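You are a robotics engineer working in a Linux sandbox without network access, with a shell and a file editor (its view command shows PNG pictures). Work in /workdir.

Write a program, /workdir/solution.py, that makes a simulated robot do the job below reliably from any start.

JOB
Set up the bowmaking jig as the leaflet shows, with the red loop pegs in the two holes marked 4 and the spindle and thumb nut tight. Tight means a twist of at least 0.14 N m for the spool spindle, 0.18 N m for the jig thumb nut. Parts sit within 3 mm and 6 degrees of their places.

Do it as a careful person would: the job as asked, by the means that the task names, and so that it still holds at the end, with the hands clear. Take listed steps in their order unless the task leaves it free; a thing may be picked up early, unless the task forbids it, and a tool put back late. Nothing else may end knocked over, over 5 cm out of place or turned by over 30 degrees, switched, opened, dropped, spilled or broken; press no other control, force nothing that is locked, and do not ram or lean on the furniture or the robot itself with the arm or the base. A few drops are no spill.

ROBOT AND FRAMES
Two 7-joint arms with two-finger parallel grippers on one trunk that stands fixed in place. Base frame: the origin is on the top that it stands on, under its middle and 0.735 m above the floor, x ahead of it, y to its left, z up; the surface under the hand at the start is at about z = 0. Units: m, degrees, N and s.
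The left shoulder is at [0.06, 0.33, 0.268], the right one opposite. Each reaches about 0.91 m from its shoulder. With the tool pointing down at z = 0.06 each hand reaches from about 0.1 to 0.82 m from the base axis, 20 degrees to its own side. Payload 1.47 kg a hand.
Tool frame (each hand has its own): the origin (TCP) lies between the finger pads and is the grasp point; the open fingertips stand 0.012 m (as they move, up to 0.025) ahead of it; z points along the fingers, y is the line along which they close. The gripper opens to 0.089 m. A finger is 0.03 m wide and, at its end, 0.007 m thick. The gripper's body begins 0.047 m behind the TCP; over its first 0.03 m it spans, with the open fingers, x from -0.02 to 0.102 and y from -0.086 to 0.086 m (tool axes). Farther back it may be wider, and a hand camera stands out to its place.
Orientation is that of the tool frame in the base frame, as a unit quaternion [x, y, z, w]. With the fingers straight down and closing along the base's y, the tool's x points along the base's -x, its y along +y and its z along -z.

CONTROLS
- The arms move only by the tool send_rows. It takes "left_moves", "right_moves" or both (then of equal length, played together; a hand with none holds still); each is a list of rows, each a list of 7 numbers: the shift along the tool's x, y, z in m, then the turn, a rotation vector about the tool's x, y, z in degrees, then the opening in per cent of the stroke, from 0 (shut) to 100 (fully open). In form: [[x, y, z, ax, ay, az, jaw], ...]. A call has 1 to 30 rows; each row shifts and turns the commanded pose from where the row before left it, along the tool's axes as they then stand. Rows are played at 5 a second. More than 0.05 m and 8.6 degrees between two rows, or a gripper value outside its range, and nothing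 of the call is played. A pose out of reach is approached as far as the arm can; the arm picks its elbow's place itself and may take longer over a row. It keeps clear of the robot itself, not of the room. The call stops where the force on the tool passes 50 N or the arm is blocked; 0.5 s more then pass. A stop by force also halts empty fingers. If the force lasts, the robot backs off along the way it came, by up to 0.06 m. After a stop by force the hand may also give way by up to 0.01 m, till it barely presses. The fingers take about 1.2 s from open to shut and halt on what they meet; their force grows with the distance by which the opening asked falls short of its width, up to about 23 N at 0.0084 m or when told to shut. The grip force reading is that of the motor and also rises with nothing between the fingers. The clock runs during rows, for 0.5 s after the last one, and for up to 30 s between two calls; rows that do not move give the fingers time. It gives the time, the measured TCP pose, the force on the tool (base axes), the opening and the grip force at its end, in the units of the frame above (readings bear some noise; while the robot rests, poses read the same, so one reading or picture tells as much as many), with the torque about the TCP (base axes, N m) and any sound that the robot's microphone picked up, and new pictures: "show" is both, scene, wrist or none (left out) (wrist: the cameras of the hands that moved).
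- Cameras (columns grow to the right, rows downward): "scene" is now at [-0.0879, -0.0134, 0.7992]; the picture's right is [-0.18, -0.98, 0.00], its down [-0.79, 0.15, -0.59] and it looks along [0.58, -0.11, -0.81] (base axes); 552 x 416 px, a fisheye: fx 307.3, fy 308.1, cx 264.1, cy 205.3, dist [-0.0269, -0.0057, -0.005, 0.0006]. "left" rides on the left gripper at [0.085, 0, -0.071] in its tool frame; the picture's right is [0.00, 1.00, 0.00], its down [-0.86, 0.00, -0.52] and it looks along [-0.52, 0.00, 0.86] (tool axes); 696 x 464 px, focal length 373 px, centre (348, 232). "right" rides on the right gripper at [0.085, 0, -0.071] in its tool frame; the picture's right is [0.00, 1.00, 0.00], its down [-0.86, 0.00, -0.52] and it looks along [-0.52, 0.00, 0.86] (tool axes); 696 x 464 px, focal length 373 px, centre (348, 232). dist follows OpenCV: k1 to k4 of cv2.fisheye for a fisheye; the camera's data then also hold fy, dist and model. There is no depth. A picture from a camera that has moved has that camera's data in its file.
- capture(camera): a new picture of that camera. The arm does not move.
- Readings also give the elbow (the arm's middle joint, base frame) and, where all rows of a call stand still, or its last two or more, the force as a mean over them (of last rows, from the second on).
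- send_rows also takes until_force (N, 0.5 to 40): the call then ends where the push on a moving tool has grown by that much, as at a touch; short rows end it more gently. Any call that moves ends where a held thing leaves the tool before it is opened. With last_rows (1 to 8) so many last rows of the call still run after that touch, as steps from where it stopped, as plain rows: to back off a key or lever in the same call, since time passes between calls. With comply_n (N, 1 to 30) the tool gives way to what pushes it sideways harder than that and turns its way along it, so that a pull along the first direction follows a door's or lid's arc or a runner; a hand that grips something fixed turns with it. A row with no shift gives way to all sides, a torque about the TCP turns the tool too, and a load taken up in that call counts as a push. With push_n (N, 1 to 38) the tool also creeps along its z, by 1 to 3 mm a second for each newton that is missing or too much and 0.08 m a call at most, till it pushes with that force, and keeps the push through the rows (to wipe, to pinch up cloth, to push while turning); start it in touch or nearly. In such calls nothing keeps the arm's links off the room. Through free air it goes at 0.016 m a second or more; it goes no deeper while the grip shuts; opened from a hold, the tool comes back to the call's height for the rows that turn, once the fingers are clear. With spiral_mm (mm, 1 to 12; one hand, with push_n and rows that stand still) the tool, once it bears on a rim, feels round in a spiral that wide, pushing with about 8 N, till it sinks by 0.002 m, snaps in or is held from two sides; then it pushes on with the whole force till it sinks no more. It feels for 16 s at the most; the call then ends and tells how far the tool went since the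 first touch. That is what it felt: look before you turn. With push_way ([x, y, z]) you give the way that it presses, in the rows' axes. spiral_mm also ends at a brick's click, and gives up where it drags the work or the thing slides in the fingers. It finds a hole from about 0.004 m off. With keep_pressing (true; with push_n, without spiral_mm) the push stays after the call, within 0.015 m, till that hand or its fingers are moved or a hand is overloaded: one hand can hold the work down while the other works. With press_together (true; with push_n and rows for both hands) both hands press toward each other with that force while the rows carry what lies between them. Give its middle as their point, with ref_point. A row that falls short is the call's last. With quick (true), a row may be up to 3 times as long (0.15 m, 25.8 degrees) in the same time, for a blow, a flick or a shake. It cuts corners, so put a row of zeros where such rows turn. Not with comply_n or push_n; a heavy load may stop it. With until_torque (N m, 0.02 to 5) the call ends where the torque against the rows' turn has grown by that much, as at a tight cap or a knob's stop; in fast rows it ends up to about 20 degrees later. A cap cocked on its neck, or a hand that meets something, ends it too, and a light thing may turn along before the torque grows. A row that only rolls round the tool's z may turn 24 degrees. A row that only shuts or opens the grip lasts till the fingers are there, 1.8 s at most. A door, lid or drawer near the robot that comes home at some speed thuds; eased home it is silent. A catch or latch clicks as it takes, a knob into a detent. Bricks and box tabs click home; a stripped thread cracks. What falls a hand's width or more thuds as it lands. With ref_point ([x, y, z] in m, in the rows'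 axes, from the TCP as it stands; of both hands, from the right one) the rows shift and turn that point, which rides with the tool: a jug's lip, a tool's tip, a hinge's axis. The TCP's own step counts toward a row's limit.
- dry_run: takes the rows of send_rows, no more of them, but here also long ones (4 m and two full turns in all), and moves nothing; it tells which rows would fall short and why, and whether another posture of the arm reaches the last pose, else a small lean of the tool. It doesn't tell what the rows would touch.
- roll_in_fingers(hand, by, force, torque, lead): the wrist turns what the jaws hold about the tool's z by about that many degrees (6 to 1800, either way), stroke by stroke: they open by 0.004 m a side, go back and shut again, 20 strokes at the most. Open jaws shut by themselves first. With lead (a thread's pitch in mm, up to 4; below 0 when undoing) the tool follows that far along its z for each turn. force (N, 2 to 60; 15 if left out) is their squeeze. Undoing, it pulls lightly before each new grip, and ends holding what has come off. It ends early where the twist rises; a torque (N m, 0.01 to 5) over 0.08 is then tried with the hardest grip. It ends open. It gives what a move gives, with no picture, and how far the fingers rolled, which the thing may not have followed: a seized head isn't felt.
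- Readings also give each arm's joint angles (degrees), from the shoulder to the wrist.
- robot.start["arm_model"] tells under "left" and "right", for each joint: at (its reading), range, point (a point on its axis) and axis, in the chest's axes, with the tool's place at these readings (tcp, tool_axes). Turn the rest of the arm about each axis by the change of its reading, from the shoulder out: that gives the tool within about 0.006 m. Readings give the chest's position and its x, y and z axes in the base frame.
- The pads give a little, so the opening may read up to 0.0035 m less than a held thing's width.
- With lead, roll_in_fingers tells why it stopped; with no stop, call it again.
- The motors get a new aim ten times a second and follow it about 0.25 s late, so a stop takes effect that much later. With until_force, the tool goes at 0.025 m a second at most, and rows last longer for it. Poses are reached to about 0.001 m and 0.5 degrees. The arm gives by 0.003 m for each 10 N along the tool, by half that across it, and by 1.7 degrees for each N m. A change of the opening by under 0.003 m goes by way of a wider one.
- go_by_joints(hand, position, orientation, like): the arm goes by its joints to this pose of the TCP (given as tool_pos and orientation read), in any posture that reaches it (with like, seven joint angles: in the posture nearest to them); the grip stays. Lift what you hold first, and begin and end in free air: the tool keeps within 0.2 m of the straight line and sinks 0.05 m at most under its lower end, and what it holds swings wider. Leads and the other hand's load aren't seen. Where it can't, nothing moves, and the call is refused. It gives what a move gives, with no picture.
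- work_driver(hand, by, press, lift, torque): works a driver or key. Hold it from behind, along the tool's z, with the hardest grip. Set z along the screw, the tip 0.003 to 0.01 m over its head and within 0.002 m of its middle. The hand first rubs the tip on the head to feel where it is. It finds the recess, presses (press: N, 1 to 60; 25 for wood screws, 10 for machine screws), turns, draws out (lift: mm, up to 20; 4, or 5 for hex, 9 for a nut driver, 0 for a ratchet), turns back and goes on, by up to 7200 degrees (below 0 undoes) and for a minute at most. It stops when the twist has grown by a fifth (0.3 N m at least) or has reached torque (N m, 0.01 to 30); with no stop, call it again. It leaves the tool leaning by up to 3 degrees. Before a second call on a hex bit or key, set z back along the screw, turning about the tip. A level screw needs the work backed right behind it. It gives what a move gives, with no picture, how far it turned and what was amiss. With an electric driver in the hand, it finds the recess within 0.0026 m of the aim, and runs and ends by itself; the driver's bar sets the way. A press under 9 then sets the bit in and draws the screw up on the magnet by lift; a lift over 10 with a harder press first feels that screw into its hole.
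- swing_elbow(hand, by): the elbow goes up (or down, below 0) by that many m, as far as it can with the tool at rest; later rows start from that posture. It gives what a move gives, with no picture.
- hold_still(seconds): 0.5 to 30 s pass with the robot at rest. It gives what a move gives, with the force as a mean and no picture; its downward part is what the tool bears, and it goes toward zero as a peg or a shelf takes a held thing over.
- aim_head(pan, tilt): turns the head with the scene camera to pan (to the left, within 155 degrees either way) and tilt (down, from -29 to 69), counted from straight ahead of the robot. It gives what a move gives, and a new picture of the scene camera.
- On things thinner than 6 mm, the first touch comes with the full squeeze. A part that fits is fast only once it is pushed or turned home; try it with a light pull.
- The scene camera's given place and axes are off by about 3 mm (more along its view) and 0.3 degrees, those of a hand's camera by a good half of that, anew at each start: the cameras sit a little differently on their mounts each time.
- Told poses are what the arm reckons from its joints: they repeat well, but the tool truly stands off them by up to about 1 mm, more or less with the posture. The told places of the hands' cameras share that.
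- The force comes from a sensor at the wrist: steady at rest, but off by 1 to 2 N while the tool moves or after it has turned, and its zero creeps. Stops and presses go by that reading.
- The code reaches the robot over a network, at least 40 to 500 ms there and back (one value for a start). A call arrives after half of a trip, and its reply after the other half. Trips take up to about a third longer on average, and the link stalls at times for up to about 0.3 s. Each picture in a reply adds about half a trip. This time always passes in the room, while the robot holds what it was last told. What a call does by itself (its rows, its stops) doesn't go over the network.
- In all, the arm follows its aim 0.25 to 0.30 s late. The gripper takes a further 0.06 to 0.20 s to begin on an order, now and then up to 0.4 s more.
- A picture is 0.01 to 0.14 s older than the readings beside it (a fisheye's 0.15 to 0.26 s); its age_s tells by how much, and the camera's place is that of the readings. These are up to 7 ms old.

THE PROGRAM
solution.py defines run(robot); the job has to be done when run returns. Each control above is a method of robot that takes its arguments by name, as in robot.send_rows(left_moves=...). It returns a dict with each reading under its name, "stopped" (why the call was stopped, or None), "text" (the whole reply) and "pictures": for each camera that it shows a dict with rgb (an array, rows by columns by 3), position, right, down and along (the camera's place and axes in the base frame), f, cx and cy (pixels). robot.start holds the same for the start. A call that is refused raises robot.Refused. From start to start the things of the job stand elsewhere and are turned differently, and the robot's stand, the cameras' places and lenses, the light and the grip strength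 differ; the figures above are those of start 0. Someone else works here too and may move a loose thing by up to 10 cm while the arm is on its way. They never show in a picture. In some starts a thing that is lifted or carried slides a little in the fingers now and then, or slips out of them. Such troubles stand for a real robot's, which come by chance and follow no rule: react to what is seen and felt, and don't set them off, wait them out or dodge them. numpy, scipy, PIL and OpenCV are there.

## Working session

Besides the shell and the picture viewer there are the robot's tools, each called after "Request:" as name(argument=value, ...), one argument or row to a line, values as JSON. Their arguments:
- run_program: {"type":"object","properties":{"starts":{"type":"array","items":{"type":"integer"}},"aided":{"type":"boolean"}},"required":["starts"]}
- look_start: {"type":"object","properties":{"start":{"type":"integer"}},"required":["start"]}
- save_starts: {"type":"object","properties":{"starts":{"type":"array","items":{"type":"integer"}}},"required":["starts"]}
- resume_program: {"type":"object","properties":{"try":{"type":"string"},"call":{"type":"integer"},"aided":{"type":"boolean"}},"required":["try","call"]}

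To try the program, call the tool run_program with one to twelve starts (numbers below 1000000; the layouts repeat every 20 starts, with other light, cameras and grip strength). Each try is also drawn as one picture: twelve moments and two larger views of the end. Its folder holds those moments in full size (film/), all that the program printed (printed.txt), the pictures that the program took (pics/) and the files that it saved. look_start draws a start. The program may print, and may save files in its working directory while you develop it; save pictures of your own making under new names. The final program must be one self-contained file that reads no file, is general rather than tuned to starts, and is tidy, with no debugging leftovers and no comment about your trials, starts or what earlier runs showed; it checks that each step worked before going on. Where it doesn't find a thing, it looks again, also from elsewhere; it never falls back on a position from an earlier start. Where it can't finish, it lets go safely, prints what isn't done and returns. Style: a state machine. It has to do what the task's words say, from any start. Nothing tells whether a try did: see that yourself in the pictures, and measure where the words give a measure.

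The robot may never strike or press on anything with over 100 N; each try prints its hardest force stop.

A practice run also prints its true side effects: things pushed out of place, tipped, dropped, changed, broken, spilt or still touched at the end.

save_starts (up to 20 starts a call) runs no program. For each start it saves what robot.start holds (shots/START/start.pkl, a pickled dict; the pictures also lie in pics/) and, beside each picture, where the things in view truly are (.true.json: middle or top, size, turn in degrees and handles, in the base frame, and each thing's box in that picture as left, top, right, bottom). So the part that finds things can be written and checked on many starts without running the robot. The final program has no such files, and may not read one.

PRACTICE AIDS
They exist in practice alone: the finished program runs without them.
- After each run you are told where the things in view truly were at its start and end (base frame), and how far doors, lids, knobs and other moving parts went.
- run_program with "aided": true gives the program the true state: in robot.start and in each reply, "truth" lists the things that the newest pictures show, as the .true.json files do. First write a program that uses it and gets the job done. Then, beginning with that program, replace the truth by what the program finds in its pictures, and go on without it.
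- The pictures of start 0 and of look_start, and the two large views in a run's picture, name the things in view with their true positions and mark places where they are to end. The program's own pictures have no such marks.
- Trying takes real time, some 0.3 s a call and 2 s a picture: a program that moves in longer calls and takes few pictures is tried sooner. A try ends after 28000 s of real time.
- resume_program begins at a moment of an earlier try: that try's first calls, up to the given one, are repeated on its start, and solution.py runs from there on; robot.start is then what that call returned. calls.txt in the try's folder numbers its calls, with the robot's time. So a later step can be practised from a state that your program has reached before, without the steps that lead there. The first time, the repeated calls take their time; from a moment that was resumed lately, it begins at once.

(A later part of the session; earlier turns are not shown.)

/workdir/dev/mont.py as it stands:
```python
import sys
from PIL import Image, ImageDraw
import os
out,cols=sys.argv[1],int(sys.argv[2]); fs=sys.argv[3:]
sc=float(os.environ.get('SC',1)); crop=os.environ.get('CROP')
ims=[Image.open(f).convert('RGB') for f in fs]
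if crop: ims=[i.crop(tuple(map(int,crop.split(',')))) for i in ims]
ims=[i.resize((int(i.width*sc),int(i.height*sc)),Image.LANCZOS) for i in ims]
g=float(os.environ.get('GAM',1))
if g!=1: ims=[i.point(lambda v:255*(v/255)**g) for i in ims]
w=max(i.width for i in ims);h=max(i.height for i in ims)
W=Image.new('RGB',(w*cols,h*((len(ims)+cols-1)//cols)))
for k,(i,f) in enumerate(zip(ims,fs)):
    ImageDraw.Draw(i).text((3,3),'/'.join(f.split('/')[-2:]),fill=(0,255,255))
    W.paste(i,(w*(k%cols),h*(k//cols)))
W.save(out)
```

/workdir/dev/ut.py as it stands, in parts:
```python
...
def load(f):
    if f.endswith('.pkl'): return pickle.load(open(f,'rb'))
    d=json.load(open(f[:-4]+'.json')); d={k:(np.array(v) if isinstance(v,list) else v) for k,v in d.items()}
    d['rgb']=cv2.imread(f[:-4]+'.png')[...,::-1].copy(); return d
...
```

```bash
cd /workdir; ls runs/010_start10; python3 - <<'E'
import pickle
for l in pickle.load(open('runs/010_start10/log.pk','rb')): print(*[x if isinstance(x,str) else round(float(x),2) for x in l])
E
```

```text
cal_left0.pkl
cal_left0.png
cal_left1.pkl
cal_left1.png
cal_left2.pkl
cal_left2.png
cal_right0.pkl
cal_right0.png
cal_right1.pkl
cal_right1.png
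cal_right2.pkl
cal_right2.png
calls.txt
dowel0_a.pkl
dowel0_a.png
dowel0_b.pkl
dowel0_b.png
dowel0_fell.pkl
dowel0_fell.png
dowel0_fellscene.pkl
dowel0_fellscene.png
dowel0_grip.pkl
dowel0_grip.png
dowel0_held.pkl
dowel0_held.png
dowel0_lie0.pkl
dowel0_lie0.png
dowel0_lie1.pkl
dowel0_lie1.png
dowel0_open.pkl
dowel0_open.png
dowel0_over.pkl
dowel0_over.png
film
film.png
log.pk
nut_a.pkl
nut_a.png
nut_b.pkl
nut_b.png
peg0_a.pkl
peg0_a.png
peg0_b.pkl
peg0_b.png
peg0_fell.pkl
peg0_fell.png
peg0_fellscene.pkl
peg0_fellscene.png
peg0_grip.pkl
peg0_grip.png
peg0_held.pkl
peg0_held.png
peg0_lie0.pkl
peg0_lie0.png
peg0_lie1.pkl
peg0_lie1.png
peg0_open.pkl
peg0_open.png
pics
printed.txt
scene.pkl
scene.png
solution.py
spindle_a.pkl
spindle_a.png
spindle_b.pkl
spindle_b.png
spindle_grip.pkl
spindle_grip.png
spindle_held.pkl
spindle_held.png
spindle_open.pkl
spindle_open.png
spool_a.pkl
spool_a.png
spool_b.pkl
spool_b.png
spool_grip.pkl
spool_grip.png
spool_held.pkl
spool_held.png
spool_open.pkl
spool_open.png
survey_left0.pkl
survey_left0.png
survey_left1.pkl
survey_left1.png
survey_right0.pkl
survey_right0.png
survey_right1.pkl
survey_right1.png
tmp.pkl
tmp.png
washer_a.pkl
washer_a.png
washer_b.pkl
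washer_b.png
washer_fell.pkl
washer_fell.png
washer_fellscene.pkl
washer_fellscene.png
washer_grip.pkl
washer_grip.png
washer_held.pkl
washer_held.png
washer_lie0.pkl
washer_lie0.png
washer_lie1.pkl
washer_lie1.png
washer_open.pkl
washer_open.png
right 0.46 -0.28 0.32 -7.0 -0.02 -0.34 0.55 6.8 -26.6 1.2 131.7 -2.0 60.1 8.9
right 0.28 -0.28 0.32 -13.0 -0.18 -0.37 0.44 9.5 -65.8 4.2 151.4 0.7 79.7 11.9
right 0.36 -0.48 0.3 27.0 -0.05 -0.36 0.54 3.4 -31.3 -23.7 131.3 -12.0 77.9 -14.8
left 0.46 0.25 0.32 11.0 -0.02 0.34 0.56 11.3 -25.4 1.5 130.6 -3.2 60.4 14.0
left 0.28 0.25 0.32 20.0 -0.17 0.39 0.44 15.0 -63.8 6.2 150.8 0.8 78.5 18.6
left 0.36 0.36 0.3 -6.0 -0.07 0.36 0.54 10.0 -36.0 -11.7 136.3 -7.1 79.0 1.3
left 0.38 0.08 0.15 -130.0 0.08 0.32 0.56 57.2 -6.1 -19.3 137.1 -2.5 48.4 -127.8
left 0.38 0.08 0.19 0.0 0.07 0.33 0.57 50.7 -9.3 -12.1 133.3 -2.7 56.3 2.3
left 0.38 0.08 0.15 130.0 0.08 0.32 0.56 39.2 -5.8 -1.3 137.2 0.0 48.4 130.0
left 0.43 0.3 0.18 -65.0 0.04 0.41 0.56 50.4 -20.9 -43.8 141.0 -17.3 55.6 -51.4
left 0.43 0.3 0.17 5.0 0.04 0.38 0.56 37.1 -17.1 -31.3 141.6 -10.9 53.6 13.4
left 0.43 0.3 0.1 5.0 0.08 0.35 0.56 37.7 -7.9 -33.5 146.8 -6.8 40.3 9.6
left 0.43 0.3 0.1 5.0 0.08 0.35 0.56 37.7 -8.0 -33.5 146.8 -6.8 40.3 9.6
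left 0.43 0.3 0.16 5.0 0.05 0.38 0.56 38.9 -15.9 -33.6 143.5 -11.4 50.1 13.7
left 0.39 0.08 0.13 -143.0 0.1 0.32 0.56 79.0 -3.5 -41.8 136.9 -3.4 45.8 -140.2
left 0.43 0.3 0.14 5.0 0.06 0.37 0.56 38.0 -12.8 -33.1 144.8 -9.7 46.6 12.2
left 0.43 0.3 0.14 5.0 0.06 0.37 0.56 37.9 -13.0 -33.0 145.1 -10.0 46.0 12.4
left 0.25 0.02 0.16 -6.0 0.03 0.42 0.55 65.9 -28.8 -15.8 177.4 -12.5 -8.8 -1.6
left 0.25 0.02 0.3 -6.0 -0.0 0.53 0.48 68.8 -53.4 -12.9 162.7 -11.9 30.1 1.4
left 0.3 0.02 0.3 52.0 0.01 0.37 0.56 47.6 -23.5 9.7 130.7 -9.7 64.6 60.4
left 0.24 0.04 0.16 -50.0 0.05 0.41 0.55 73.1 -25.3 -19.2 154.0 -0.1 44.2 -52.8
left 0.24 0.04 0.16 50.0 0.0 0.38 0.56 49.2 -24.5 13.2 153.9 -3.7 44.2 55.8
left 0.26 0.23 0.13 -43.0 -0.05 0.49 0.49 49.8 -50.0 -27.0 170.8 -24.0 58.3 -24.9
left 0.26 0.23 0.12 26.0 -0.07 0.44 0.51 36.2 -45.4 -11.3 172.1 -10.2 53.4 34.1
left 0.26 0.23 0.07 27.0 -0.04 0.41 0.54 35.2 -35.6 -12.8 176.6 -11.4 38.7 33.9
left 0.26 0.23 0.07 27.0 -0.04 0.41 0.54 35.2 -35.1 -12.3 176.5 -11.6 38.5 34.4
left 0.26 0.23 0.12 26.0 -0.07 0.44 0.51 36.8 -45.9 -12.4 172.0 -11.0 53.8 34.3
left 0.48 0.14 0.12 83.0 0.16 0.27 0.54 24.2 13.7 17.3 124.4 -50.8 62.7 132.1
left 0.48 0.14 0.3 82.0 0.09 0.3 0.56 24.0 -1.4 18.6 113.0 -39.6 79.9 112.0
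left 0.53 0.14 0.3 22.0 0.08 0.32 0.56 19.6 -4.8 4.6 114.6 -6.9 56.7 27.6
left 0.48 0.14 0.16 -50.0 0.11 0.31 0.56 22.5 -0.7 -1.2 131.5 11.7 43.6 -61.3
left 0.48 0.14 0.16 50.0 0.11 0.31 0.56 18.9 -0.4 8.1 131.1 -11.5 43.9 60.9
left 0.36 0.36 0.3 -5.0 -0.07 0.38 0.53 15.1 -36.7 -15.4 136.3 -9.5 79.7 4.5
right 0.38 0.01 0.15 -130.0 0.13 -0.28 0.55 10.7 6.6 36.7 124.3 -5.0 50.8 133.6
right 0.38 0.01 0.19 0.0 0.11 -0.29 0.56 6.0 2.2 41.1 121.7 -1.9 56.4 1.7
right 0.38 0.01 0.15 130.0 0.13 -0.29 0.55 1.9 7.2 45.6 124.5 -6.4 50.8 -125.1
right 0.5 0.0 0.13 73.0 0.22 -0.28 0.51 7.5 25.9 33.5 104.3 -17.2 54.8 -61.9
right 0.5 0.0 0.12 143.0 0.24 -0.3 0.5 -2.3 29.9 45.3 104.5 -25.4 56.0 -126.0
right 0.5 0.0 0.05 143.0 0.27 -0.29 0.48 0.9 37.0 40.6 106.1 -31.1 48.9 -123.1
right 0.5 0.0 0.06 143.0 0.27 -0.29 0.48 1.0 36.6 40.5 106.6 -31.3 48.4 -122.3
right 0.5 0.0 0.11 143.0 0.25 -0.3 0.5 -1.4 31.9 44.1 104.8 -26.7 54.3 -125.4
right 0.51 0.0 0.06 143.0 0.27 -0.29 0.48 1.1 36.8 40.5 106.2 -31.4 48.5 -122.9
right 0.5 0.0 0.12 143.0 0.24 -0.3 0.5 -2.1 30.1 45.1 104.3 -25.4 56.2 -126.2
right 0.48 -0.08 0.11 79.0 0.18 -0.31 0.54 -5.3 15.6 37.2 121.9 -12.9 46.3 -70.0
right 0.48 -0.08 0.09 150.0 0.21 -0.33 0.53 -16.1 21.9 48.5 122.0 -23.1 45.4 -133.2
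right 0.48 -0.08 0.04 149.0 0.23 -0.33 0.51 -11.9 27.7 43.4 122.8 -29.6 40.2 -128.6
right 0.48 -0.08 0.04 149.0 0.23 -0.33 0.51 -12.0 27.7 43.4 122.9 -29.6 40.1 -128.6
right 0.48 -0.08 0.1 149.0 0.2 -0.33 0.53 -16.2 21.3 48.9 121.8 -22.4 46.1 -133.0
right 0.48 -0.08 0.04 150.0 0.23 -0.33 0.51 -12.0 27.7 43.4 122.8 -29.5 40.4 -128.7
right 0.48 -0.08 0.09 150.0 0.21 -0.33 0.53 -16.0 22.0 48.5 121.9 -23.0 45.6 -133.1
right 0.31 -0.33 0.11 21.0 -0.05 -0.17 0.49 -44.3 -47.1 48.6 165.7 40.6 57.4 -51.3
right 0.31 -0.33 0.09 91.0 -0.04 -0.23 0.53 -31.5 -36.0 36.9 168.9 29.9 45.1 -112.4
right 0.31 -0.33 0.04 91.0 0.03 -0.26 0.56 -35.6 -20.4 44.4 171.0 32.1 27.4 -112.3
right 0.31 -0.33 0.04 90.0 0.03 -0.26 0.55 -36.1 -20.6 44.6 170.6 31.6 28.2 -111.5
right 0.31 -0.33 0.09 91.0 -0.04 -0.23 0.53 -31.9 -35.1 37.9 169.0 30.3 44.2 -112.3
right 0.26 -0.29 0.11 57.0 -0.18 -0.45 0.14 14.4 -115.6 -94.8 181.0 -68.9 92.4 -46.2
right 0.26 -0.29 0.3 58.0 -0.13 -0.56 0.29 43.3 -94.5 -35.6 158.5 -19.6 83.6 -35.4
right 0.3 -0.28 0.3 -11.0 -0.15 -0.44 0.45 25.5 -62.7 -6.8 153.5 -12.0 75.1 23.5
right 0.27 -0.27 0.16 -50.0 -0.16 -0.4 0.46 18.0 -61.0 6.6 173.4 -2.8 62.2 56.6
right 0.27 -0.27 0.16 50.0 -0.12 -0.52 0.41 39.3 -70.3 -33.6 172.6 -26.8 67.8 -32.4
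right 0.22 0.14 0.11 39.0 0.08 -0.21 0.54 88.0 15.3 -17.2 119.3 6.0 46.3 -42.9
right 0.22 0.14 0.09 108.0 0.09 -0.2 0.53 79.6 16.8 -8.4 120.2 3.2 43.1 -110.6
```

View /workdir/runs/010_start10/film.png

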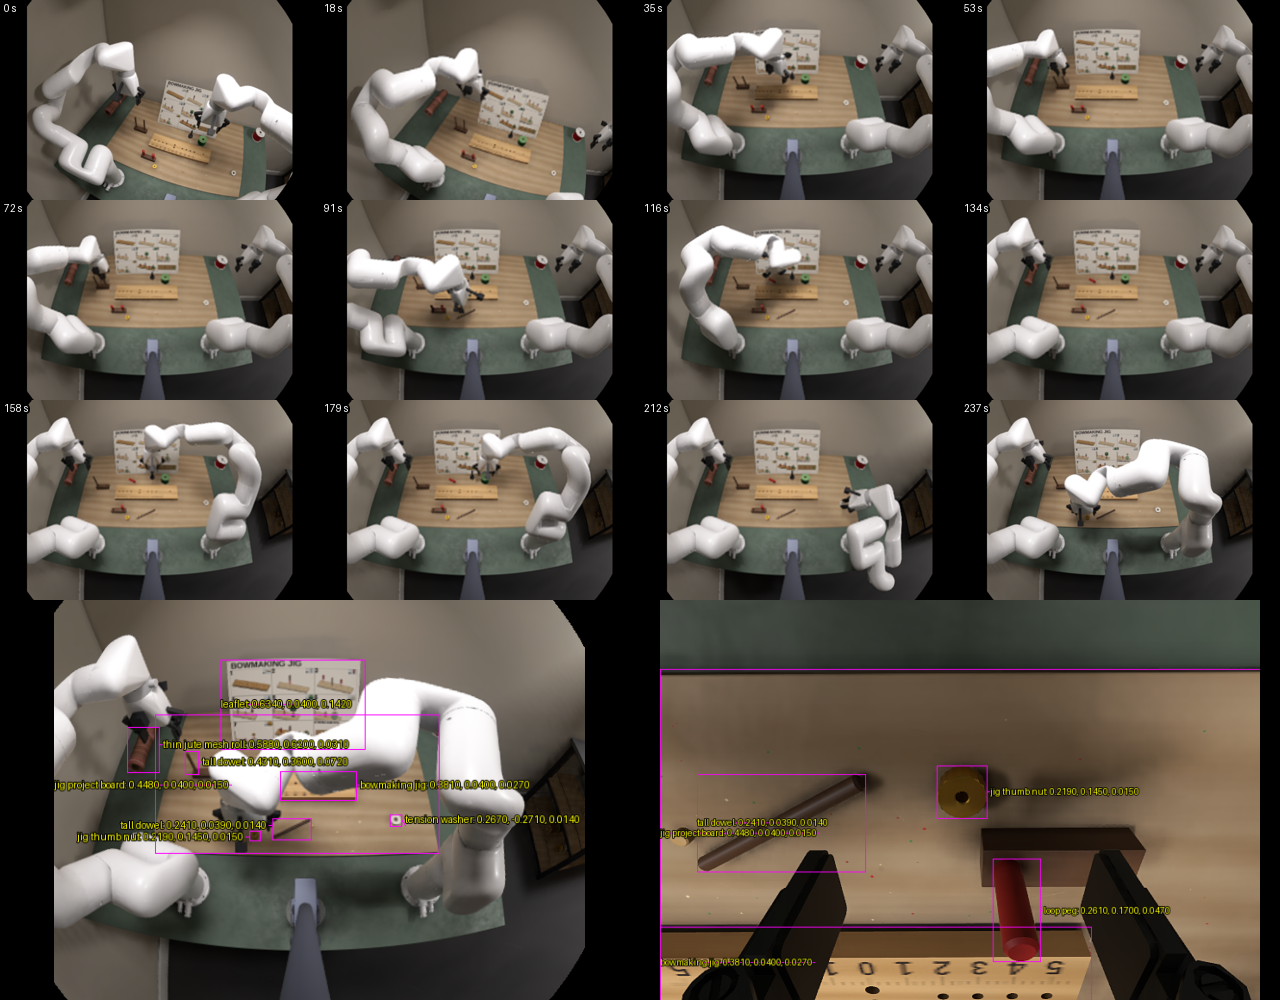

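Request:
run_program(
  starts=[4,6,11,16,25,42,68],
  aided=true,
)

```text
start 4: the program ran to its end; ended at 220 s after 126 calls; force stops 0; side effects: none; picture: runs/011_start4/film.png
truly, at the start (base frame, m): tall dowel middle [0.431, 0.26, 0.072], turned -90.0 degrees; tall dowel middle [0.431, 0.2, 0.072], turned -90.0 degrees; loop peg middle [0.261, 0.13, 0.047], turned -90.0 degrees; loop peg middle [0.261, 0.07, 0.047], turned -90.0 degrees; wide ribbon spool middle [0.39, -0.449, 0.03], turned -141.0 degrees; tension washer middle [0.153, -0.192, 0.011], turned -28.0 degrees; spool spindle middle [0.198, -0.25, 0.047], turned 75.0 degrees; jig thumb nut middle [0.202, -0.325, 0.015], turned 141.0 degrees; bowmaking jig middle [0.38, -0.06, 0.027], turned -90.0 degrees; jig project board middle [0.448, -0.06, 0.015], turned -90.0 degrees; leaflet middle [0.634, -0.06, 0.142], turned -90.0 degrees
truly, at the end (base frame, m): tall dowel middle [0.431, 0.26, 0.072], turned -90.0 degrees; tall dowel middle [0.366, 0.187, 0.014], turned -128.0 degrees; loop peg middle [0.478, 0.039, 0.017], turned -127.0 degrees; loop peg middle [0.261, 0.07, 0.047], turned -90.0 degrees; wide ribbon spool middle [0.391, -0.45, 0.03], turned -141.0 degrees; tension washer middle [0.153, -0.192, 0.011], turned -28.0 degrees; spool spindle middle [0.198, -0.25, 0.047], turned 75.0 degrees; jig thumb nut middle [0.202, -0.325, 0.015], turned 141.0 degrees; thin jute mesh roll middle [0.588, 0.52, 0.031], turned 0.0 degrees; small satin ribbon spool middle [0.658, -0.63, 0.033], turned -90.0 degrees
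unwind right 4.0 None [  8.3 -22.4  -0.3 120.6  -0.2  81.8   8.2] [-0.0021 -0.3392  0.5591]
unwind left 4.2 None [ 11.5 -21.4   0.8 119.9   0.4  81.5  12.5] [0.003  0.3409 0.5599]
dowel0 grip force 20.7 0.0099
MOVE off left [ 0.389 -0.02   0.133] 0.1304 stopped in row 13 (left hand): the held thing left the tool; the commanded pose is now the measured one [ 59.   -5.6 -26.  133.5  -3.1  51.7 -44.3]
fell dowel0 [ 0.25  -0.08   0.027] {'name': 'tall dowel', 'centre': [0.366, 0.187, 0.014], 'size': [0.01, 0.01, 0.12], 'yaw': -128.0, 'tilt': 90, 'foot_top_z': [0.008, 0.02]}
peg0 grip force 20.8 0.0161
fell peg0 [0.48  0.04  0.027] {'name': 'loop peg', 'centre': [0.478, 0.039, 0.017], 'size': [0.016, 0.016, 0.066], 'yaw': -127.0, 'tilt': 90, 'foot_top_z': [0.009, 0.025]}
DRY right [ 0.198 -0.25   0.055] 150 right hand would fall short: row 6 (row 6: joint 2, 4 at its end (1 is at the shoulder); short by 0.012 m and 0.0 degrees; another posture of the arm reaches the last pose)
DRY left [ 0.198 -0.25   0.055] -103 left hand would fall short: row 5, 6, 7, 8 (row 5: the arm would meet the other arm; short by 0.026 m and 3.0 degrees; another posture of the arm reaches the last pose)
spool grip force 20.4 0.0568
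DRY right [ 0.153 -0.192  0.036] 124 right hand would fall short: row 6 (row 6: joint 2, 4 at its end (1 is at the shoulder); short by 0.019 m and 0.0 degrees; another posture of the arm reaches the last pose)
DRY left [ 0.153 -0.192  0.036] -100 left hand would fall short: row 5, 6, 7, 8 (row 5: the arm would meet the other arm; short by 0.076 m and 8.0 degrees; no clear posture reaches the last pose from here; it does with the tool turned by
DRY right [ 0.202 -0.325  0.036] 88 right hand would fall short: row 5, 6 (row 5: the arm would meet the robot's body; short by 0.007 m and 23.0 degrees; no clear posture reaches the last pose from here; it does with the tool turned by 
DRY left [ 0.202 -0.325  0.036] -102 left hand would fall short: row 5, 6, 7, 8 (row 5: the arm would meet the other arm; short by 0.102 m and 8.0 degrees; no clear posture reaches the last pose from here; it does with the tool turned by

start 6: the program ran to its end; ended at 208 s after 147 calls; force stops 0; side effects: none; picture: runs/011_start6/film.png
truly, at the start (base frame, m): tall dowel middle [0.431, 0.31, 0.072], turned -90.0 degrees; tall dowel middle [0.431, 0.25, 0.072], turned -90.0 degrees; loop peg middle [0.261, 0.18, 0.047], turned -90.0 degrees; loop peg middle [0.261, 0.12, 0.047], turned -90.0 degrees; wide ribbon spool middle [0.355, -0.275, 0.03], turned 166.0 degrees; tension washer middle [0.265, 0.232, 0.014], turned 6.0 degrees; spool spindle middle [0.088, -0.182, 0.011], turned -138.0 degrees; jig thumb nut middle [0.241, -0.219, 0.015], turned -41.0 degrees; bowmaking jig middle [0.38, -0.01, 0.027], turned -90.0 degrees; leaflet middle [0.634, -0.01, 0.142], turned -90.0 degrees; jig project board middle [0.448, -0.01, 0.015], turned -90.0 degrees
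truly, at the end (base frame, m): tall dowel middle [0.431, 0.31, 0.072], turned -90.0 degrees; tall dowel middle [0.233, -0.018, 0.014], turned -125.0 degrees; loop peg middle [0.479, 0.091, 0.017], turned -84.0 degrees; loop peg middle [0.261, 0.12, 0.047], turned -90.0 degrees; wide ribbon spool middle [0.314, -0.245, 0.03], turned -175.0 degrees; tension washer middle [0.265, 0.232, 0.014], turned 6.0 degrees; spool spindle middle [0.088, -0.182, 0.011], turned -138.0 degrees; jig thumb nut middle [0.241, -0.22, 0.015], turned -36.0 degrees; bowmaking jig middle [0.38, -0.01, 0.027], turned -90.0 degrees; jig project board middle [0.448, -0.01, 0.015], turned -90.0 degrees; thin jute mesh roll middle [0.588, 0.57, 0.031], turned 0.0 degrees; leaflet middle [0.634, -0.01, 0.142], turned -90.0 degrees
unwind right 3.5 None [ 7.800e+00 -2.240e+01  1.000e-01  1.205e+02  0.000e+00  8.170e+01
  7.900e+00] [-0.0021 -0.3379  0.559 ]
unwind left 4.0 None [ 11.6 -21.3   0.7 119.7   0.3  81.5  12.2] [0.003  0.3409 0.5598]
dowel0 grip force 27.0 0.0101
fell dowel0 [ 0.25  -0.03   0.027] {'name': 'tall dowel', 'centre': [0.233, -0.018, 0.014], 'size': [0.01, 0.01, 0.12], 'yaw': -125.0, 'tilt': 90, 'foot_top_z': [0.009, 0.019]}
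peg0 grip force 27.0 0.016
fell peg0 [0.48  0.09  0.027] {'name': 'loop peg', 'centre': [0.479, 0.091, 0.017], 'size': [0.016, 0.016, 0.066], 'yaw': -84.0, 'tilt': 90, 'foot_top_z': [0.008, 0.026]}
DRY right [ 0.088 -0.182  0.055] 101 right hand would fall short: row 7 (row 7: joint 2, 4 at its end (1 is at the shoulder); short by 0.028 m and 0.0 degrees; another posture of the arm reaches the last pose)
DRY left [ 0.088 -0.182  0.055] -93 left hand would fall short: row 5, 6, 7, 8 (row 5: the arm would meet the other arm; short by 0.102 m and 11.0 degrees; no clear posture reaches the last pose from here; it does with the tool turned b
spool grip force 26.2 0.0569
fell spool [ 0.327 -0.274  0.027] {'name': 'wide ribbon spool', 'centre': [0.314, -0.245, 0.03], 'size': [0.056, 0.056, 0.042], 'yaw': -175.0, 'tilt': 0, 'foot_top_z': [0.009, 0.051]}
nut grip force 27.0 0.0248

start 11: the program ran to its end; ended at 272 s after 158 calls; force stops 0; side effects: none; picture: runs/011_start11/film.png
truly, at the start (base frame, m): tall dowel middle [0.431, 0.36, 0.072], turned -90.0 degrees; tall dowel middle [0.431, 0.3, 0.072], turned -90.0 degrees; loop peg middle [0.261, 0.23, 0.047], turned -90.0 degrees; loop peg middle [0.261, 0.17, 0.047], turned -90.0 degrees; wide ribbon spool middle [0.289, -0.251, 0.03], turned 149.0 degrees; tension washer middle [0.306, -0.338, 0.014], turned -106.0 degrees; spool spindle middle [0.363, -0.302, 0.047], turned 145.0 degrees; jig thumb nut middle [0.156, -0.036, 0.013], turned -45.0 degrees; bowmaking jig middle [0.381, 0.04, 0.027], turned -90.0 degrees; leaflet middle [0.634, 0.04, 0.142], turned -90.0 degrees; jig project board middle [0.448, 0.04, 0.015], turned -90.0 degrees
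truly, at the end (base frame, m): tall dowel middle [0.431, 0.36, 0.072], turned -90.0 degrees; tall dowel middle [0.238, 0.039, 0.014], turned -146.0 degrees; loop peg middle [0.481, 0.141, 0.017], turned -12.0 degrees; loop peg middle [0.261, 0.17, 0.047], turned -90.0 degrees; wide ribbon spool middle [0.289, -0.252, 0.03], turned 149.0 degrees; tension washer middle [0.306, -0.339, 0.014], turned -107.0 degrees; spool spindle middle [0.209, -0.226, 0.02], turned -78.0 degrees; jig thumb nut middle [0.156, -0.036, 0.013], turned -44.0 degrees; bowmaking jig middle [0.381, 0.04, 0.027], turned -90.0 degrees; jig project board middle [0.448, 0.04, 0.015], turned -90.0 degrees; thin jute mesh roll middle [0.588, 0.62, 0.031], turned 0.0 degrees
unwind right 3.9 None [  8.6 -22.1  -0.6 120.3  -0.2  82.    8. ] [-0.0011 -0.34    0.5593]
unwind left 4.3 None [ 10.4 -21.6   1.6 120.    0.7  81.3  11.7] [0.002  0.3389 0.56  ]
dowel0 grip force 28.2 0.0101
fell dowel0 [0.251 0.02  0.027] {'name': 'tall dowel', 'centre': [0.238, 0.039, 0.014], 'size': [0.01, 0.01, 0.12], 'yaw': -146.0, 'tilt': 90, 'foot_top_z': [0.009, 0.019]}
peg0 grip force 27.8 0.016
fell peg0 [0.481 0.14  0.027] {'name': 'loop peg', 'centre': [0.481, 0.141, 0.017], 'size': [0.016, 0.016, 0.066], 'yaw': -12.0, 'tilt': 90, 'foot_top_z': [0.009, 0.025]}
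MOVE off right [0.381 0.01  0.15 ] 0.0036 None [  9.9   6.1  37.8 124.3  -4.6  51.1 133.6]
spindle grip force 27.8 0.0115
fell spindle [ 0.261 -0.25   0.027] {'name': 'spool spindle', 'centre': [0.209, -0.226, 0.02], 'size': [0.032, 0.032, 0.075], 'yaw': -78.0, 'tilt': 102, 'foot_top_z': [-0.009, 0.048]}
spool grip force 27.2 0.0568
washer grip force 27.9 0.0339

start 16: the program ran to its end; ended at 294 s after 174 calls; force stops 0; side effects: none; picture: runs/011_start16/film.png
truly, at the start (base frame, m): tall dowel middle [0.431, 0.41, 0.072], turned -90.0 degrees; tall dowel middle [0.431, 0.35, 0.072], turned -90.0 degrees; loop peg middle [0.261, 0.28, 0.047], turned -90.0 degrees; loop peg middle [0.261, 0.22, 0.047], turned -90.0 degrees; wide ribbon spool middle [0.185, -0.136, 0.03], turned -99.0 degrees; tension washer middle [0.255, 0.361, 0.014], turned -112.0 degrees; spool spindle middle [0.499, -0.102, 0.047], turned -76.0 degrees; jig thumb nut middle [0.193, 0.193, 0.015], turned -56.0 degrees; leaflet middle [0.634, 0.09, 0.142], turned -90.0 degrees; jig project board middle [0.448, 0.09, 0.015], turned -90.0 degrees; bowmaking jig middle [0.381, 0.09, 0.027], turned -90.0 degrees
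truly, at the end (base frame, m): tall dowel middle [0.431, 0.41, 0.072], turned -90.0 degrees; tall dowel middle [0.233, 0.058, 0.014], turned -62.0 degrees; loop peg middle [0.481, 0.19, 0.017], turned -58.0 degrees; loop peg middle [0.261, 0.22, 0.047], turned -90.0 degrees; wide ribbon spool middle [0.339, -0.177, 0.03], turned 51.0 degrees; tension washer middle [0.255, 0.362, 0.014], turned -113.0 degrees; spool spindle middle [0.36, -0.303, 0.02], turned 87.0 degrees; jig thumb nut middle [0.193, 0.193, 0.015], turned -56.0 degrees; bowmaking jig middle [0.381, 0.09, 0.027], turned -90.0 degrees; jig project board middle [0.448, 0.09, 0.015], turned -90.0 degrees; leaflet middle [0.634, 0.09, 0.142], turned -90.0 degrees
unwind right 3.9 None [  6.9 -22.2   0.7 120.4   0.4  81.9   7.7] [-0.0018 -0.337   0.5589]
unwind left 4.2 None [ 13.3 -21.2  -0.5 119.6  -0.4  81.6  12.8] [0.004  0.343  0.5599]
dowel0 grip force 28.0 0.01
fell dowel0 [0.251 0.07  0.027] {'name': 'tall dowel', 'centre': [0.233, 0.058, 0.014], 'size': [0.01, 0.01, 0.12], 'yaw': -62.0, 'tilt': 90, 'foot_top_z': [0.009, 0.019]}
peg0 grip force 28.3 0.0159
fell peg0 [0.481 0.19  0.027] {'name': 'loop peg', 'centre': [0.481, 0.19, 0.017], 'size': [0.016, 0.016, 0.066], 'yaw': -58.0, 'tilt': 90, 'foot_top_z': [0.009, 0.025]}
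spindle grip force 28.2 0.012
MOVE off right [ 0.322 -0.191  0.105] 0.0429 stopped in row 2 (right hand): the held thing left the tool; the commanded pose is now the measured one [-29.  -19.6  72.8 144.6 -13.1  55.5  73.9]
fell spindle [ 0.322 -0.191  0.027] {'name': 'spool spindle', 'centre': [0.36, -0.303, 0.02], 'size': [0.032, 0.032, 0.075], 'yaw': 87.0, 'tilt': 102, 'foot_top_z': [-0.008, 0.047]}
spool grip force 27.5 0.0572
fell spool [ 0.31  -0.163  0.027] {'name': 'wide ribbon spool', 'centre': [0.339, -0.177, 0.03], 'size': [0.056, 0.056, 0.042], 'yaw': 51.0, 'tilt': 0, 'foot_top_z': [0.009, 0.051]}
DRY right [0.255 0.361 0.036] 106 right hand would fall short: row 4, 5 (row 4: the arm is stretched; short by 0.016 m and 0.0 degrees; another posture of the arm reaches the last pose)
washer grip force 27.8 0.0335

start 25: the program ran to its end; ended at 212 s after 147 calls; force stops 0; side effects: none; picture: runs/011_start25/film.png
truly, at the start (base frame, m): tall dowel middle [0.431, 0.36, 0.072], turned -90.0 degrees; tall dowel middle [0.431, 0.3, 0.072], turned -90.0 degrees; loop peg middle [0.261, 0.23, 0.047], turned -90.0 degrees; loop peg middle [0.261, 0.17, 0.047], turned -90.0 degrees; wide ribbon spool middle [0.148, -0.134, 0.027], turned -116.0 degrees; tension washer middle [0.381, -0.217, 0.014], turned -8.0 degrees; spool spindle middle [0.361, -0.298, 0.047], turned -51.0 degrees; jig thumb nut middle [0.274, 0.028, 0.015], turned 52.0 degrees; bowmaking jig middle [0.381, 0.04, 0.027], turned -90.0 degrees; jig project board middle [0.448, 0.04, 0.015], turned -90.0 degrees; leaflet middle [0.634, 0.04, 0.142], turned -90.0 degrees
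truly, at the end (base frame, m): tall dowel middle [0.431, 0.36, 0.072], turned -90.0 degrees; tall dowel middle [0.205, 0.046, 0.014], turned 141.0 degrees; loop peg middle [0.48, 0.138, 0.017], turned -153.0 degrees; loop peg middle [0.261, 0.17, 0.047], turned -90.0 degrees; wide ribbon spool middle [0.148, -0.134, 0.027], turned -116.0 degrees; tension washer middle [0.381, -0.217, 0.014], turned -8.0 degrees; spool spindle middle [0.337, -0.28, 0.02], turned -172.0 degrees; jig thumb nut middle [0.274, 0.027, 0.015], turned 52.0 degrees; bowmaking jig middle [0.381, 0.04, 0.027], turned -90.0 degrees; jig project board middle [0.448, 0.04, 0.015], turned -90.0 degrees; leaflet middle [0.634, 0.04, 0.142], turned -90.0 degrees; thin jute mesh roll middle [0.588, 0.62, 0.031], turned 0.0 degrees
unwind right 3.6 None [ 7.900e+00 -2.230e+01 -1.000e-01  1.204e+02  2.000e-01  8.180e+01
  7.800e+00] [-0.002  -0.3391  0.559 ]
unwind left 3.8 None [ 12.7 -21.2   0.  119.6  -0.2  81.7  12.5] [0.0049 0.343  0.56  ]
dowel0 grip force 27.9 0.0101
fell dowel0 [0.251 0.02  0.027] {'name': 'tall dowel', 'centre': [0.205, 0.046, 0.014], 'size': [0.01, 0.01, 0.12], 'yaw': 141.0, 'tilt': 90, 'foot_top_z': [0.007, 0.021]}
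peg0 grip force 27.8 0.0161
fell peg0 [0.481 0.14  0.027] {'name': 'loop peg', 'centre': [0.48, 0.138, 0.017], 'size': [0.016, 0.016, 0.066], 'yaw': -153.0, 'tilt': 90, 'foot_top_z': [0.009, 0.025]}
spindle grip force 27.6 0.0119
fell spindle [ 0.306 -0.27   0.027] {'name': 'spool spindle', 'centre': [0.337, -0.28, 0.02], 'size': [0.032, 0.032, 0.075], 'yaw': -172.0, 'tilt': 102, 'foot_top_z': [-0.004, 0.044]}
nut grip force 28.1 0.0259

start 42: the program ran to its end; ended at 237 s after 148 calls; force stops 0; side effects: none; picture: runs/011_start42/film.png
truly, at the start (base frame, m): tall dowel middle [0.48, 0.21, 0.072], turned -90.0 degrees; tall dowel middle [0.48, 0.15, 0.072], turned -90.0 degrees; loop peg middle [0.31, 0.08, 0.047], turned -90.0 degrees; loop peg middle [0.31, 0.02, 0.047], turned -90.0 degrees; wide ribbon spool middle [0.299, -0.38, 0.03], turned 144.0 degrees; tension washer middle [0.539, -0.109, 0.014], turned 58.0 degrees; spool spindle middle [0.258, -0.223, 0.047], turned 87.0 degrees; jig thumb nut middle [0.266, -0.023, 0.015], turned 135.0 degrees; bowmaking jig middle [0.43, -0.11, 0.027], turned -90.0 degrees; jig project board middle [0.498, -0.11, 0.015], turned -90.0 degrees; leaflet middle [0.684, -0.11, 0.142], turned -90.0 degrees
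truly, at the end (base frame, m): tall dowel middle [0.48, 0.21, 0.072], turned -90.0 degrees; tall dowel middle [0.317, -0.125, 0.014], turned 99.0 degrees; loop peg middle [0.531, -0.01, 0.017], turned -153.0 degrees; loop peg middle [0.311, 0.02, 0.047], turned -90.0 degrees; wide ribbon spool middle [0.299, -0.379, 0.03], turned 143.0 degrees; tension washer middle [0.539, -0.109, 0.014], turned 59.0 degrees; spool spindle middle [0.257, -0.223, 0.047], turned 87.0 degrees; jig thumb nut middle [0.266, -0.023, 0.015], turned 135.0 degrees; bowmaking jig middle [0.431, -0.11, 0.027], turned -90.0 degrees; jig project board middle [0.498, -0.11, 0.015], turned -90.0 degrees; thin jute mesh roll middle [0.638, 0.47, 0.031], turned 0.0 degrees; leaflet middle [0.684, -0.11, 0.142], turned -90.0 degrees
unwind right 3.9 None [  7.  -22.4   0.7 120.6   0.3  81.7   7.7] [-0.003  -0.337   0.5589]
unwind left 3.9 None [ 13.5 -21.4  -0.8 119.7  -0.3  81.6  12.7] [0.0041 0.3439 0.5598]
dowel0 grip force 28.3 0.0101
fell dowel0 [ 0.3   -0.13   0.027] {'name': 'tall dowel', 'centre': [0.317, -0.125, 0.014], 'size': [0.01, 0.01, 0.12], 'yaw': 99.0, 'tilt': 90, 'foot_top_z': [0.009, 0.019]}
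peg0 grip force 27.8 0.016
fell peg0 [ 0.53  -0.01   0.027] {'name': 'loop peg', 'centre': [0.531, -0.01, 0.017], 'size': [0.016, 0.016, 0.066], 'yaw': -153.0, 'tilt': 90, 'foot_top_z': [0.009, 0.025]}
MOVE off left [0.36 0.36 0.3 ] 0.0864 stopped in row 13 (left hand): the arm was blocked (forearm on something outside); the commanded pose is now the measured one [ 57.9 -39.7 -38.2 135.4 -25.3  77.   30.6]
spindle grip force 27.8 0.0121
spool grip force 27.6 0.0569
washer grip force 28.0 0.0337

start 68: the program ran to its end; ended at 306 s after 180 calls; force stops 0; side effects: none; picture: runs/011_start68/film.png
truly, at the start (base frame, m): tall dowel middle [0.481, 0.36, 0.072], turned -90.0 degrees; tall dowel middle [0.481, 0.3, 0.072], turned -90.0 degrees; loop peg middle [0.311, 0.23, 0.047], turned -90.0 degrees; loop peg middle [0.311, 0.17, 0.047], turned -90.0 degrees; wide ribbon spool middle [0.515, -0.345, 0.03], turned -18.0 degrees; tension washer middle [0.204, 0.018, 0.011], turned -86.0 degrees; spool spindle middle [0.55, 0.054, 0.047], turned 38.0 degrees; jig thumb nut middle [0.265, -0.155, 0.015], turned 75.0 degrees; bowmaking jig middle [0.431, 0.04, 0.027], turned -90.0 degrees; jig project board middle [0.498, 0.04, 0.015], turned -90.0 degrees; leaflet middle [0.684, 0.04, 0.142], turned -90.0 degrees
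truly, at the end (base frame, m): tall dowel middle [0.481, 0.36, 0.072], turned -90.0 degrees; tall dowel middle [0.292, 0.04, 0.014], turned -155.0 degrees; loop peg middle [0.53, 0.14, 0.017], turned -161.0 degrees; loop peg middle [0.311, 0.17, 0.047], turned -90.0 degrees; wide ribbon spool middle [0.493, -0.212, 0.03], turned -95.0 degrees; tension washer middle [0.204, 0.018, 0.011], turned -86.0 degrees; spool spindle middle [0.431, -0.261, 0.02], turned 35.0 degrees; jig thumb nut middle [0.42, -0.23, 0.021], turned -178.0 degrees; bowmaking jig middle [0.431, 0.04, 0.027], turned -90.0 degrees; jig project board middle [0.498, 0.04, 0.015], turned -90.0 degrees; leaflet middle [0.684, 0.04, 0.142], turned -90.0 degrees
unwind right 4.1 None [  8.4 -22.5  -0.5 120.7   0.   81.6   8.1] [-0.003  -0.34    0.5589]
unwind left 4.4 None [ 10.2 -21.2   1.8 119.6   0.7  81.7  11.7] [0.0029 0.338  0.56  ]
dowel0 grip force 27.8 0.0099
fell dowel0 [0.301 0.02  0.027] {'name': 'tall dowel', 'centre': [0.292, 0.04, 0.014], 'size': [0.01, 0.01, 0.12], 'yaw': -155.0, 'tilt': 90, 'foot_top_z': [0.009, 0.019]}
peg0 grip force 28.3 0.0161
fell peg0 [0.531 0.14  0.027] {'name': 'loop peg', 'centre': [0.53, 0.14, 0.017], 'size': [0.016, 0.016, 0.066], 'yaw': -161.0, 'tilt': 90, 'foot_top_z': [0.009, 0.025]}
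spindle grip force 28.0 0.0121
fell spindle [ 0.461 -0.257  0.027] {'name': 'spool spindle', 'centre': [0.431, -0.261, 0.02], 'size': [0.032, 0.032, 0.075], 'yaw': 35.0, 'tilt': 102, 'foot_top_z': [-0.008, 0.048]}
spool grip force 27.0 0.0567
fell spool [ 0.462 -0.219  0.027] {'name': 'wide ribbon spool', 'centre': [0.493, -0.212, 0.03], 'size': [0.056, 0.056, 0.042], 'yaw': -95.0, 'tilt': 0, 'foot_top_z': [0.009, 0.051]}
nut grip force 27.9 0.0248
fell nut [ 0.408 -0.216  0.027] {'name': 'jig thumb nut', 'centre': [0.42, -0.23, 0.021], 'size': [0.026, 0.025, 0.012], 'yaw': -178.0, 'tilt': 31, 'foot_top_z': [0.007, 0.035]}
```

```bash
cd /workdir; python3 - <<'E'
import pickle
for l in pickle.load(open('runs/011_start42/log.pk','rb')): 
  if l[0]=='left': print(*[x if isinstance(x,str) else round(float(x),2) for x in l])
E
SC=0.6 python3 dev/mont.py /tmp/m.png 4 runs/011_start{4,6,16,42}/survey_{left0,left1,right0,right1}.png
```

```text
left 0.46 0.25 0.32 11.0 -0.02 0.35 0.56 12.6 -25.3 0.4 130.7 -3.9 60.3 14.4
left 0.28 0.25 0.32 20.0 -0.17 0.39 0.44 16.1 -63.7 5.8 150.8 0.3 78.3 19.4
left 0.36 0.36 0.3 -6.0 -0.07 0.37 0.53 10.9 -36.4 -12.5 136.4 -7.6 79.4 2.3
left 0.43 -0.07 0.15 -130.0 0.15 0.22 0.53 52.1 18.9 -5.4 105.8 2.4 55.7 -131.8
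left 0.43 -0.07 0.19 0.0 0.13 0.22 0.53 65.8 17.0 -20.7 103.2 6.8 60.7 -4.7
left 0.43 -0.07 0.15 130.0 0.11 0.18 0.52 82.3 23.6 -39.6 105.5 17.6 57.1 118.3
left 0.48 0.15 0.18 -47.0 0.11 0.3 0.56 58.1 1.3 -35.0 124.3 0.9 54.9 -47.5
left 0.48 0.15 0.17 23.0 0.11 0.3 0.56 56.5 1.6 -33.6 125.0 1.3 53.8 22.3
left 0.48 0.15 0.1 23.0 0.14 0.27 0.55 54.8 9.0 -32.0 129.7 7.0 42.6 18.0
left 0.48 0.15 0.1 23.0 0.13 0.27 0.55 54.9 9.1 -32.0 129.7 7.0 42.6 18.1
left 0.48 0.15 0.16 23.0 0.12 0.3 0.56 55.2 3.0 -32.2 126.7 2.0 50.6 21.8
left 0.44 -0.07 0.13 -134.0 0.16 0.21 0.52 55.1 21.3 -9.4 105.9 4.1 53.0 -136.3
left 0.48 0.15 0.14 23.0 0.13 0.29 0.56 49.6 5.1 -26.6 127.8 3.0 47.8 21.1
left 0.48 0.15 0.14 23.0 0.13 0.29 0.56 49.6 5.1 -26.7 127.8 3.0 47.7 21.1
left 0.3 -0.13 0.16 -107.0 0.19 0.19 0.5 46.1 29.1 2.4 93.7 32.6 82.2 -133.4
left 0.3 -0.13 0.3 -107.0 0.17 0.21 0.52 45.8 23.3 1.2 79.6 32.9 99.7 -123.8
left 0.35 -0.13 0.3 58.0 0.1 0.25 0.55 70.9 7.0 -8.5 99.3 -13.0 67.2 66.9
left 0.32 -0.12 0.16 -50.0 0.11 0.24 0.55 63.8 10.2 -6.2 118.1 12.7 46.3 -61.2
left 0.32 -0.12 0.16 50.0 0.1 0.23 0.55 76.4 10.6 -13.7 117.8 -7.4 46.2 57.4
left 0.31 0.08 0.12 -25.0 0.07 0.36 0.56 70.5 -14.6 -25.9 149.2 -8.9 44.4 -18.3
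left 0.31 0.08 0.12 45.0 0.07 0.35 0.56 62.3 -12.9 -17.5 149.6 -5.6 43.0 49.5
left 0.31 0.08 0.07 45.0 0.09 0.32 0.56 62.4 -5.1 -17.7 152.4 -3.5 32.4 47.3
left 0.31 0.08 0.07 45.0 0.09 0.32 0.56 62.4 -4.8 -17.8 152.0 -2.6 32.9 47.0
left 0.31 0.08 0.12 45.0 0.06 0.35 0.57 61.1 -13.1 -16.3 149.7 -5.3 42.9 49.2
left 0.53 -0.01 0.12 -28.0 0.15 0.22 0.53 57.4 18.8 -24.0 122.6 85.5 24.2 -103.1
left 0.53 -0.01 0.3 -28.0 0.1 0.31 0.56 60.3 -1.3 -28.3 120.0 38.7 31.6 -59.9
left 0.58 -0.01 0.3 33.0 0.15 0.21 0.52 66.2 22.2 -37.6 85.4 5.8 63.7 30.1
left 0.53 -0.01 0.16 -50.0 0.17 0.22 0.52 50.5 21.7 -19.5 103.0 19.2 51.9 -64.4
left 0.53 -0.01 0.16 50.0 0.14 0.18 0.52 72.4 25.4 -39.1 103.5 10.6 50.4 44.7
left 0.39 0.28 0.28 7.0 0.01 0.48 0.52 57.9 -39.7 -38.2 135.4 -25.3 77.0 30.6
```

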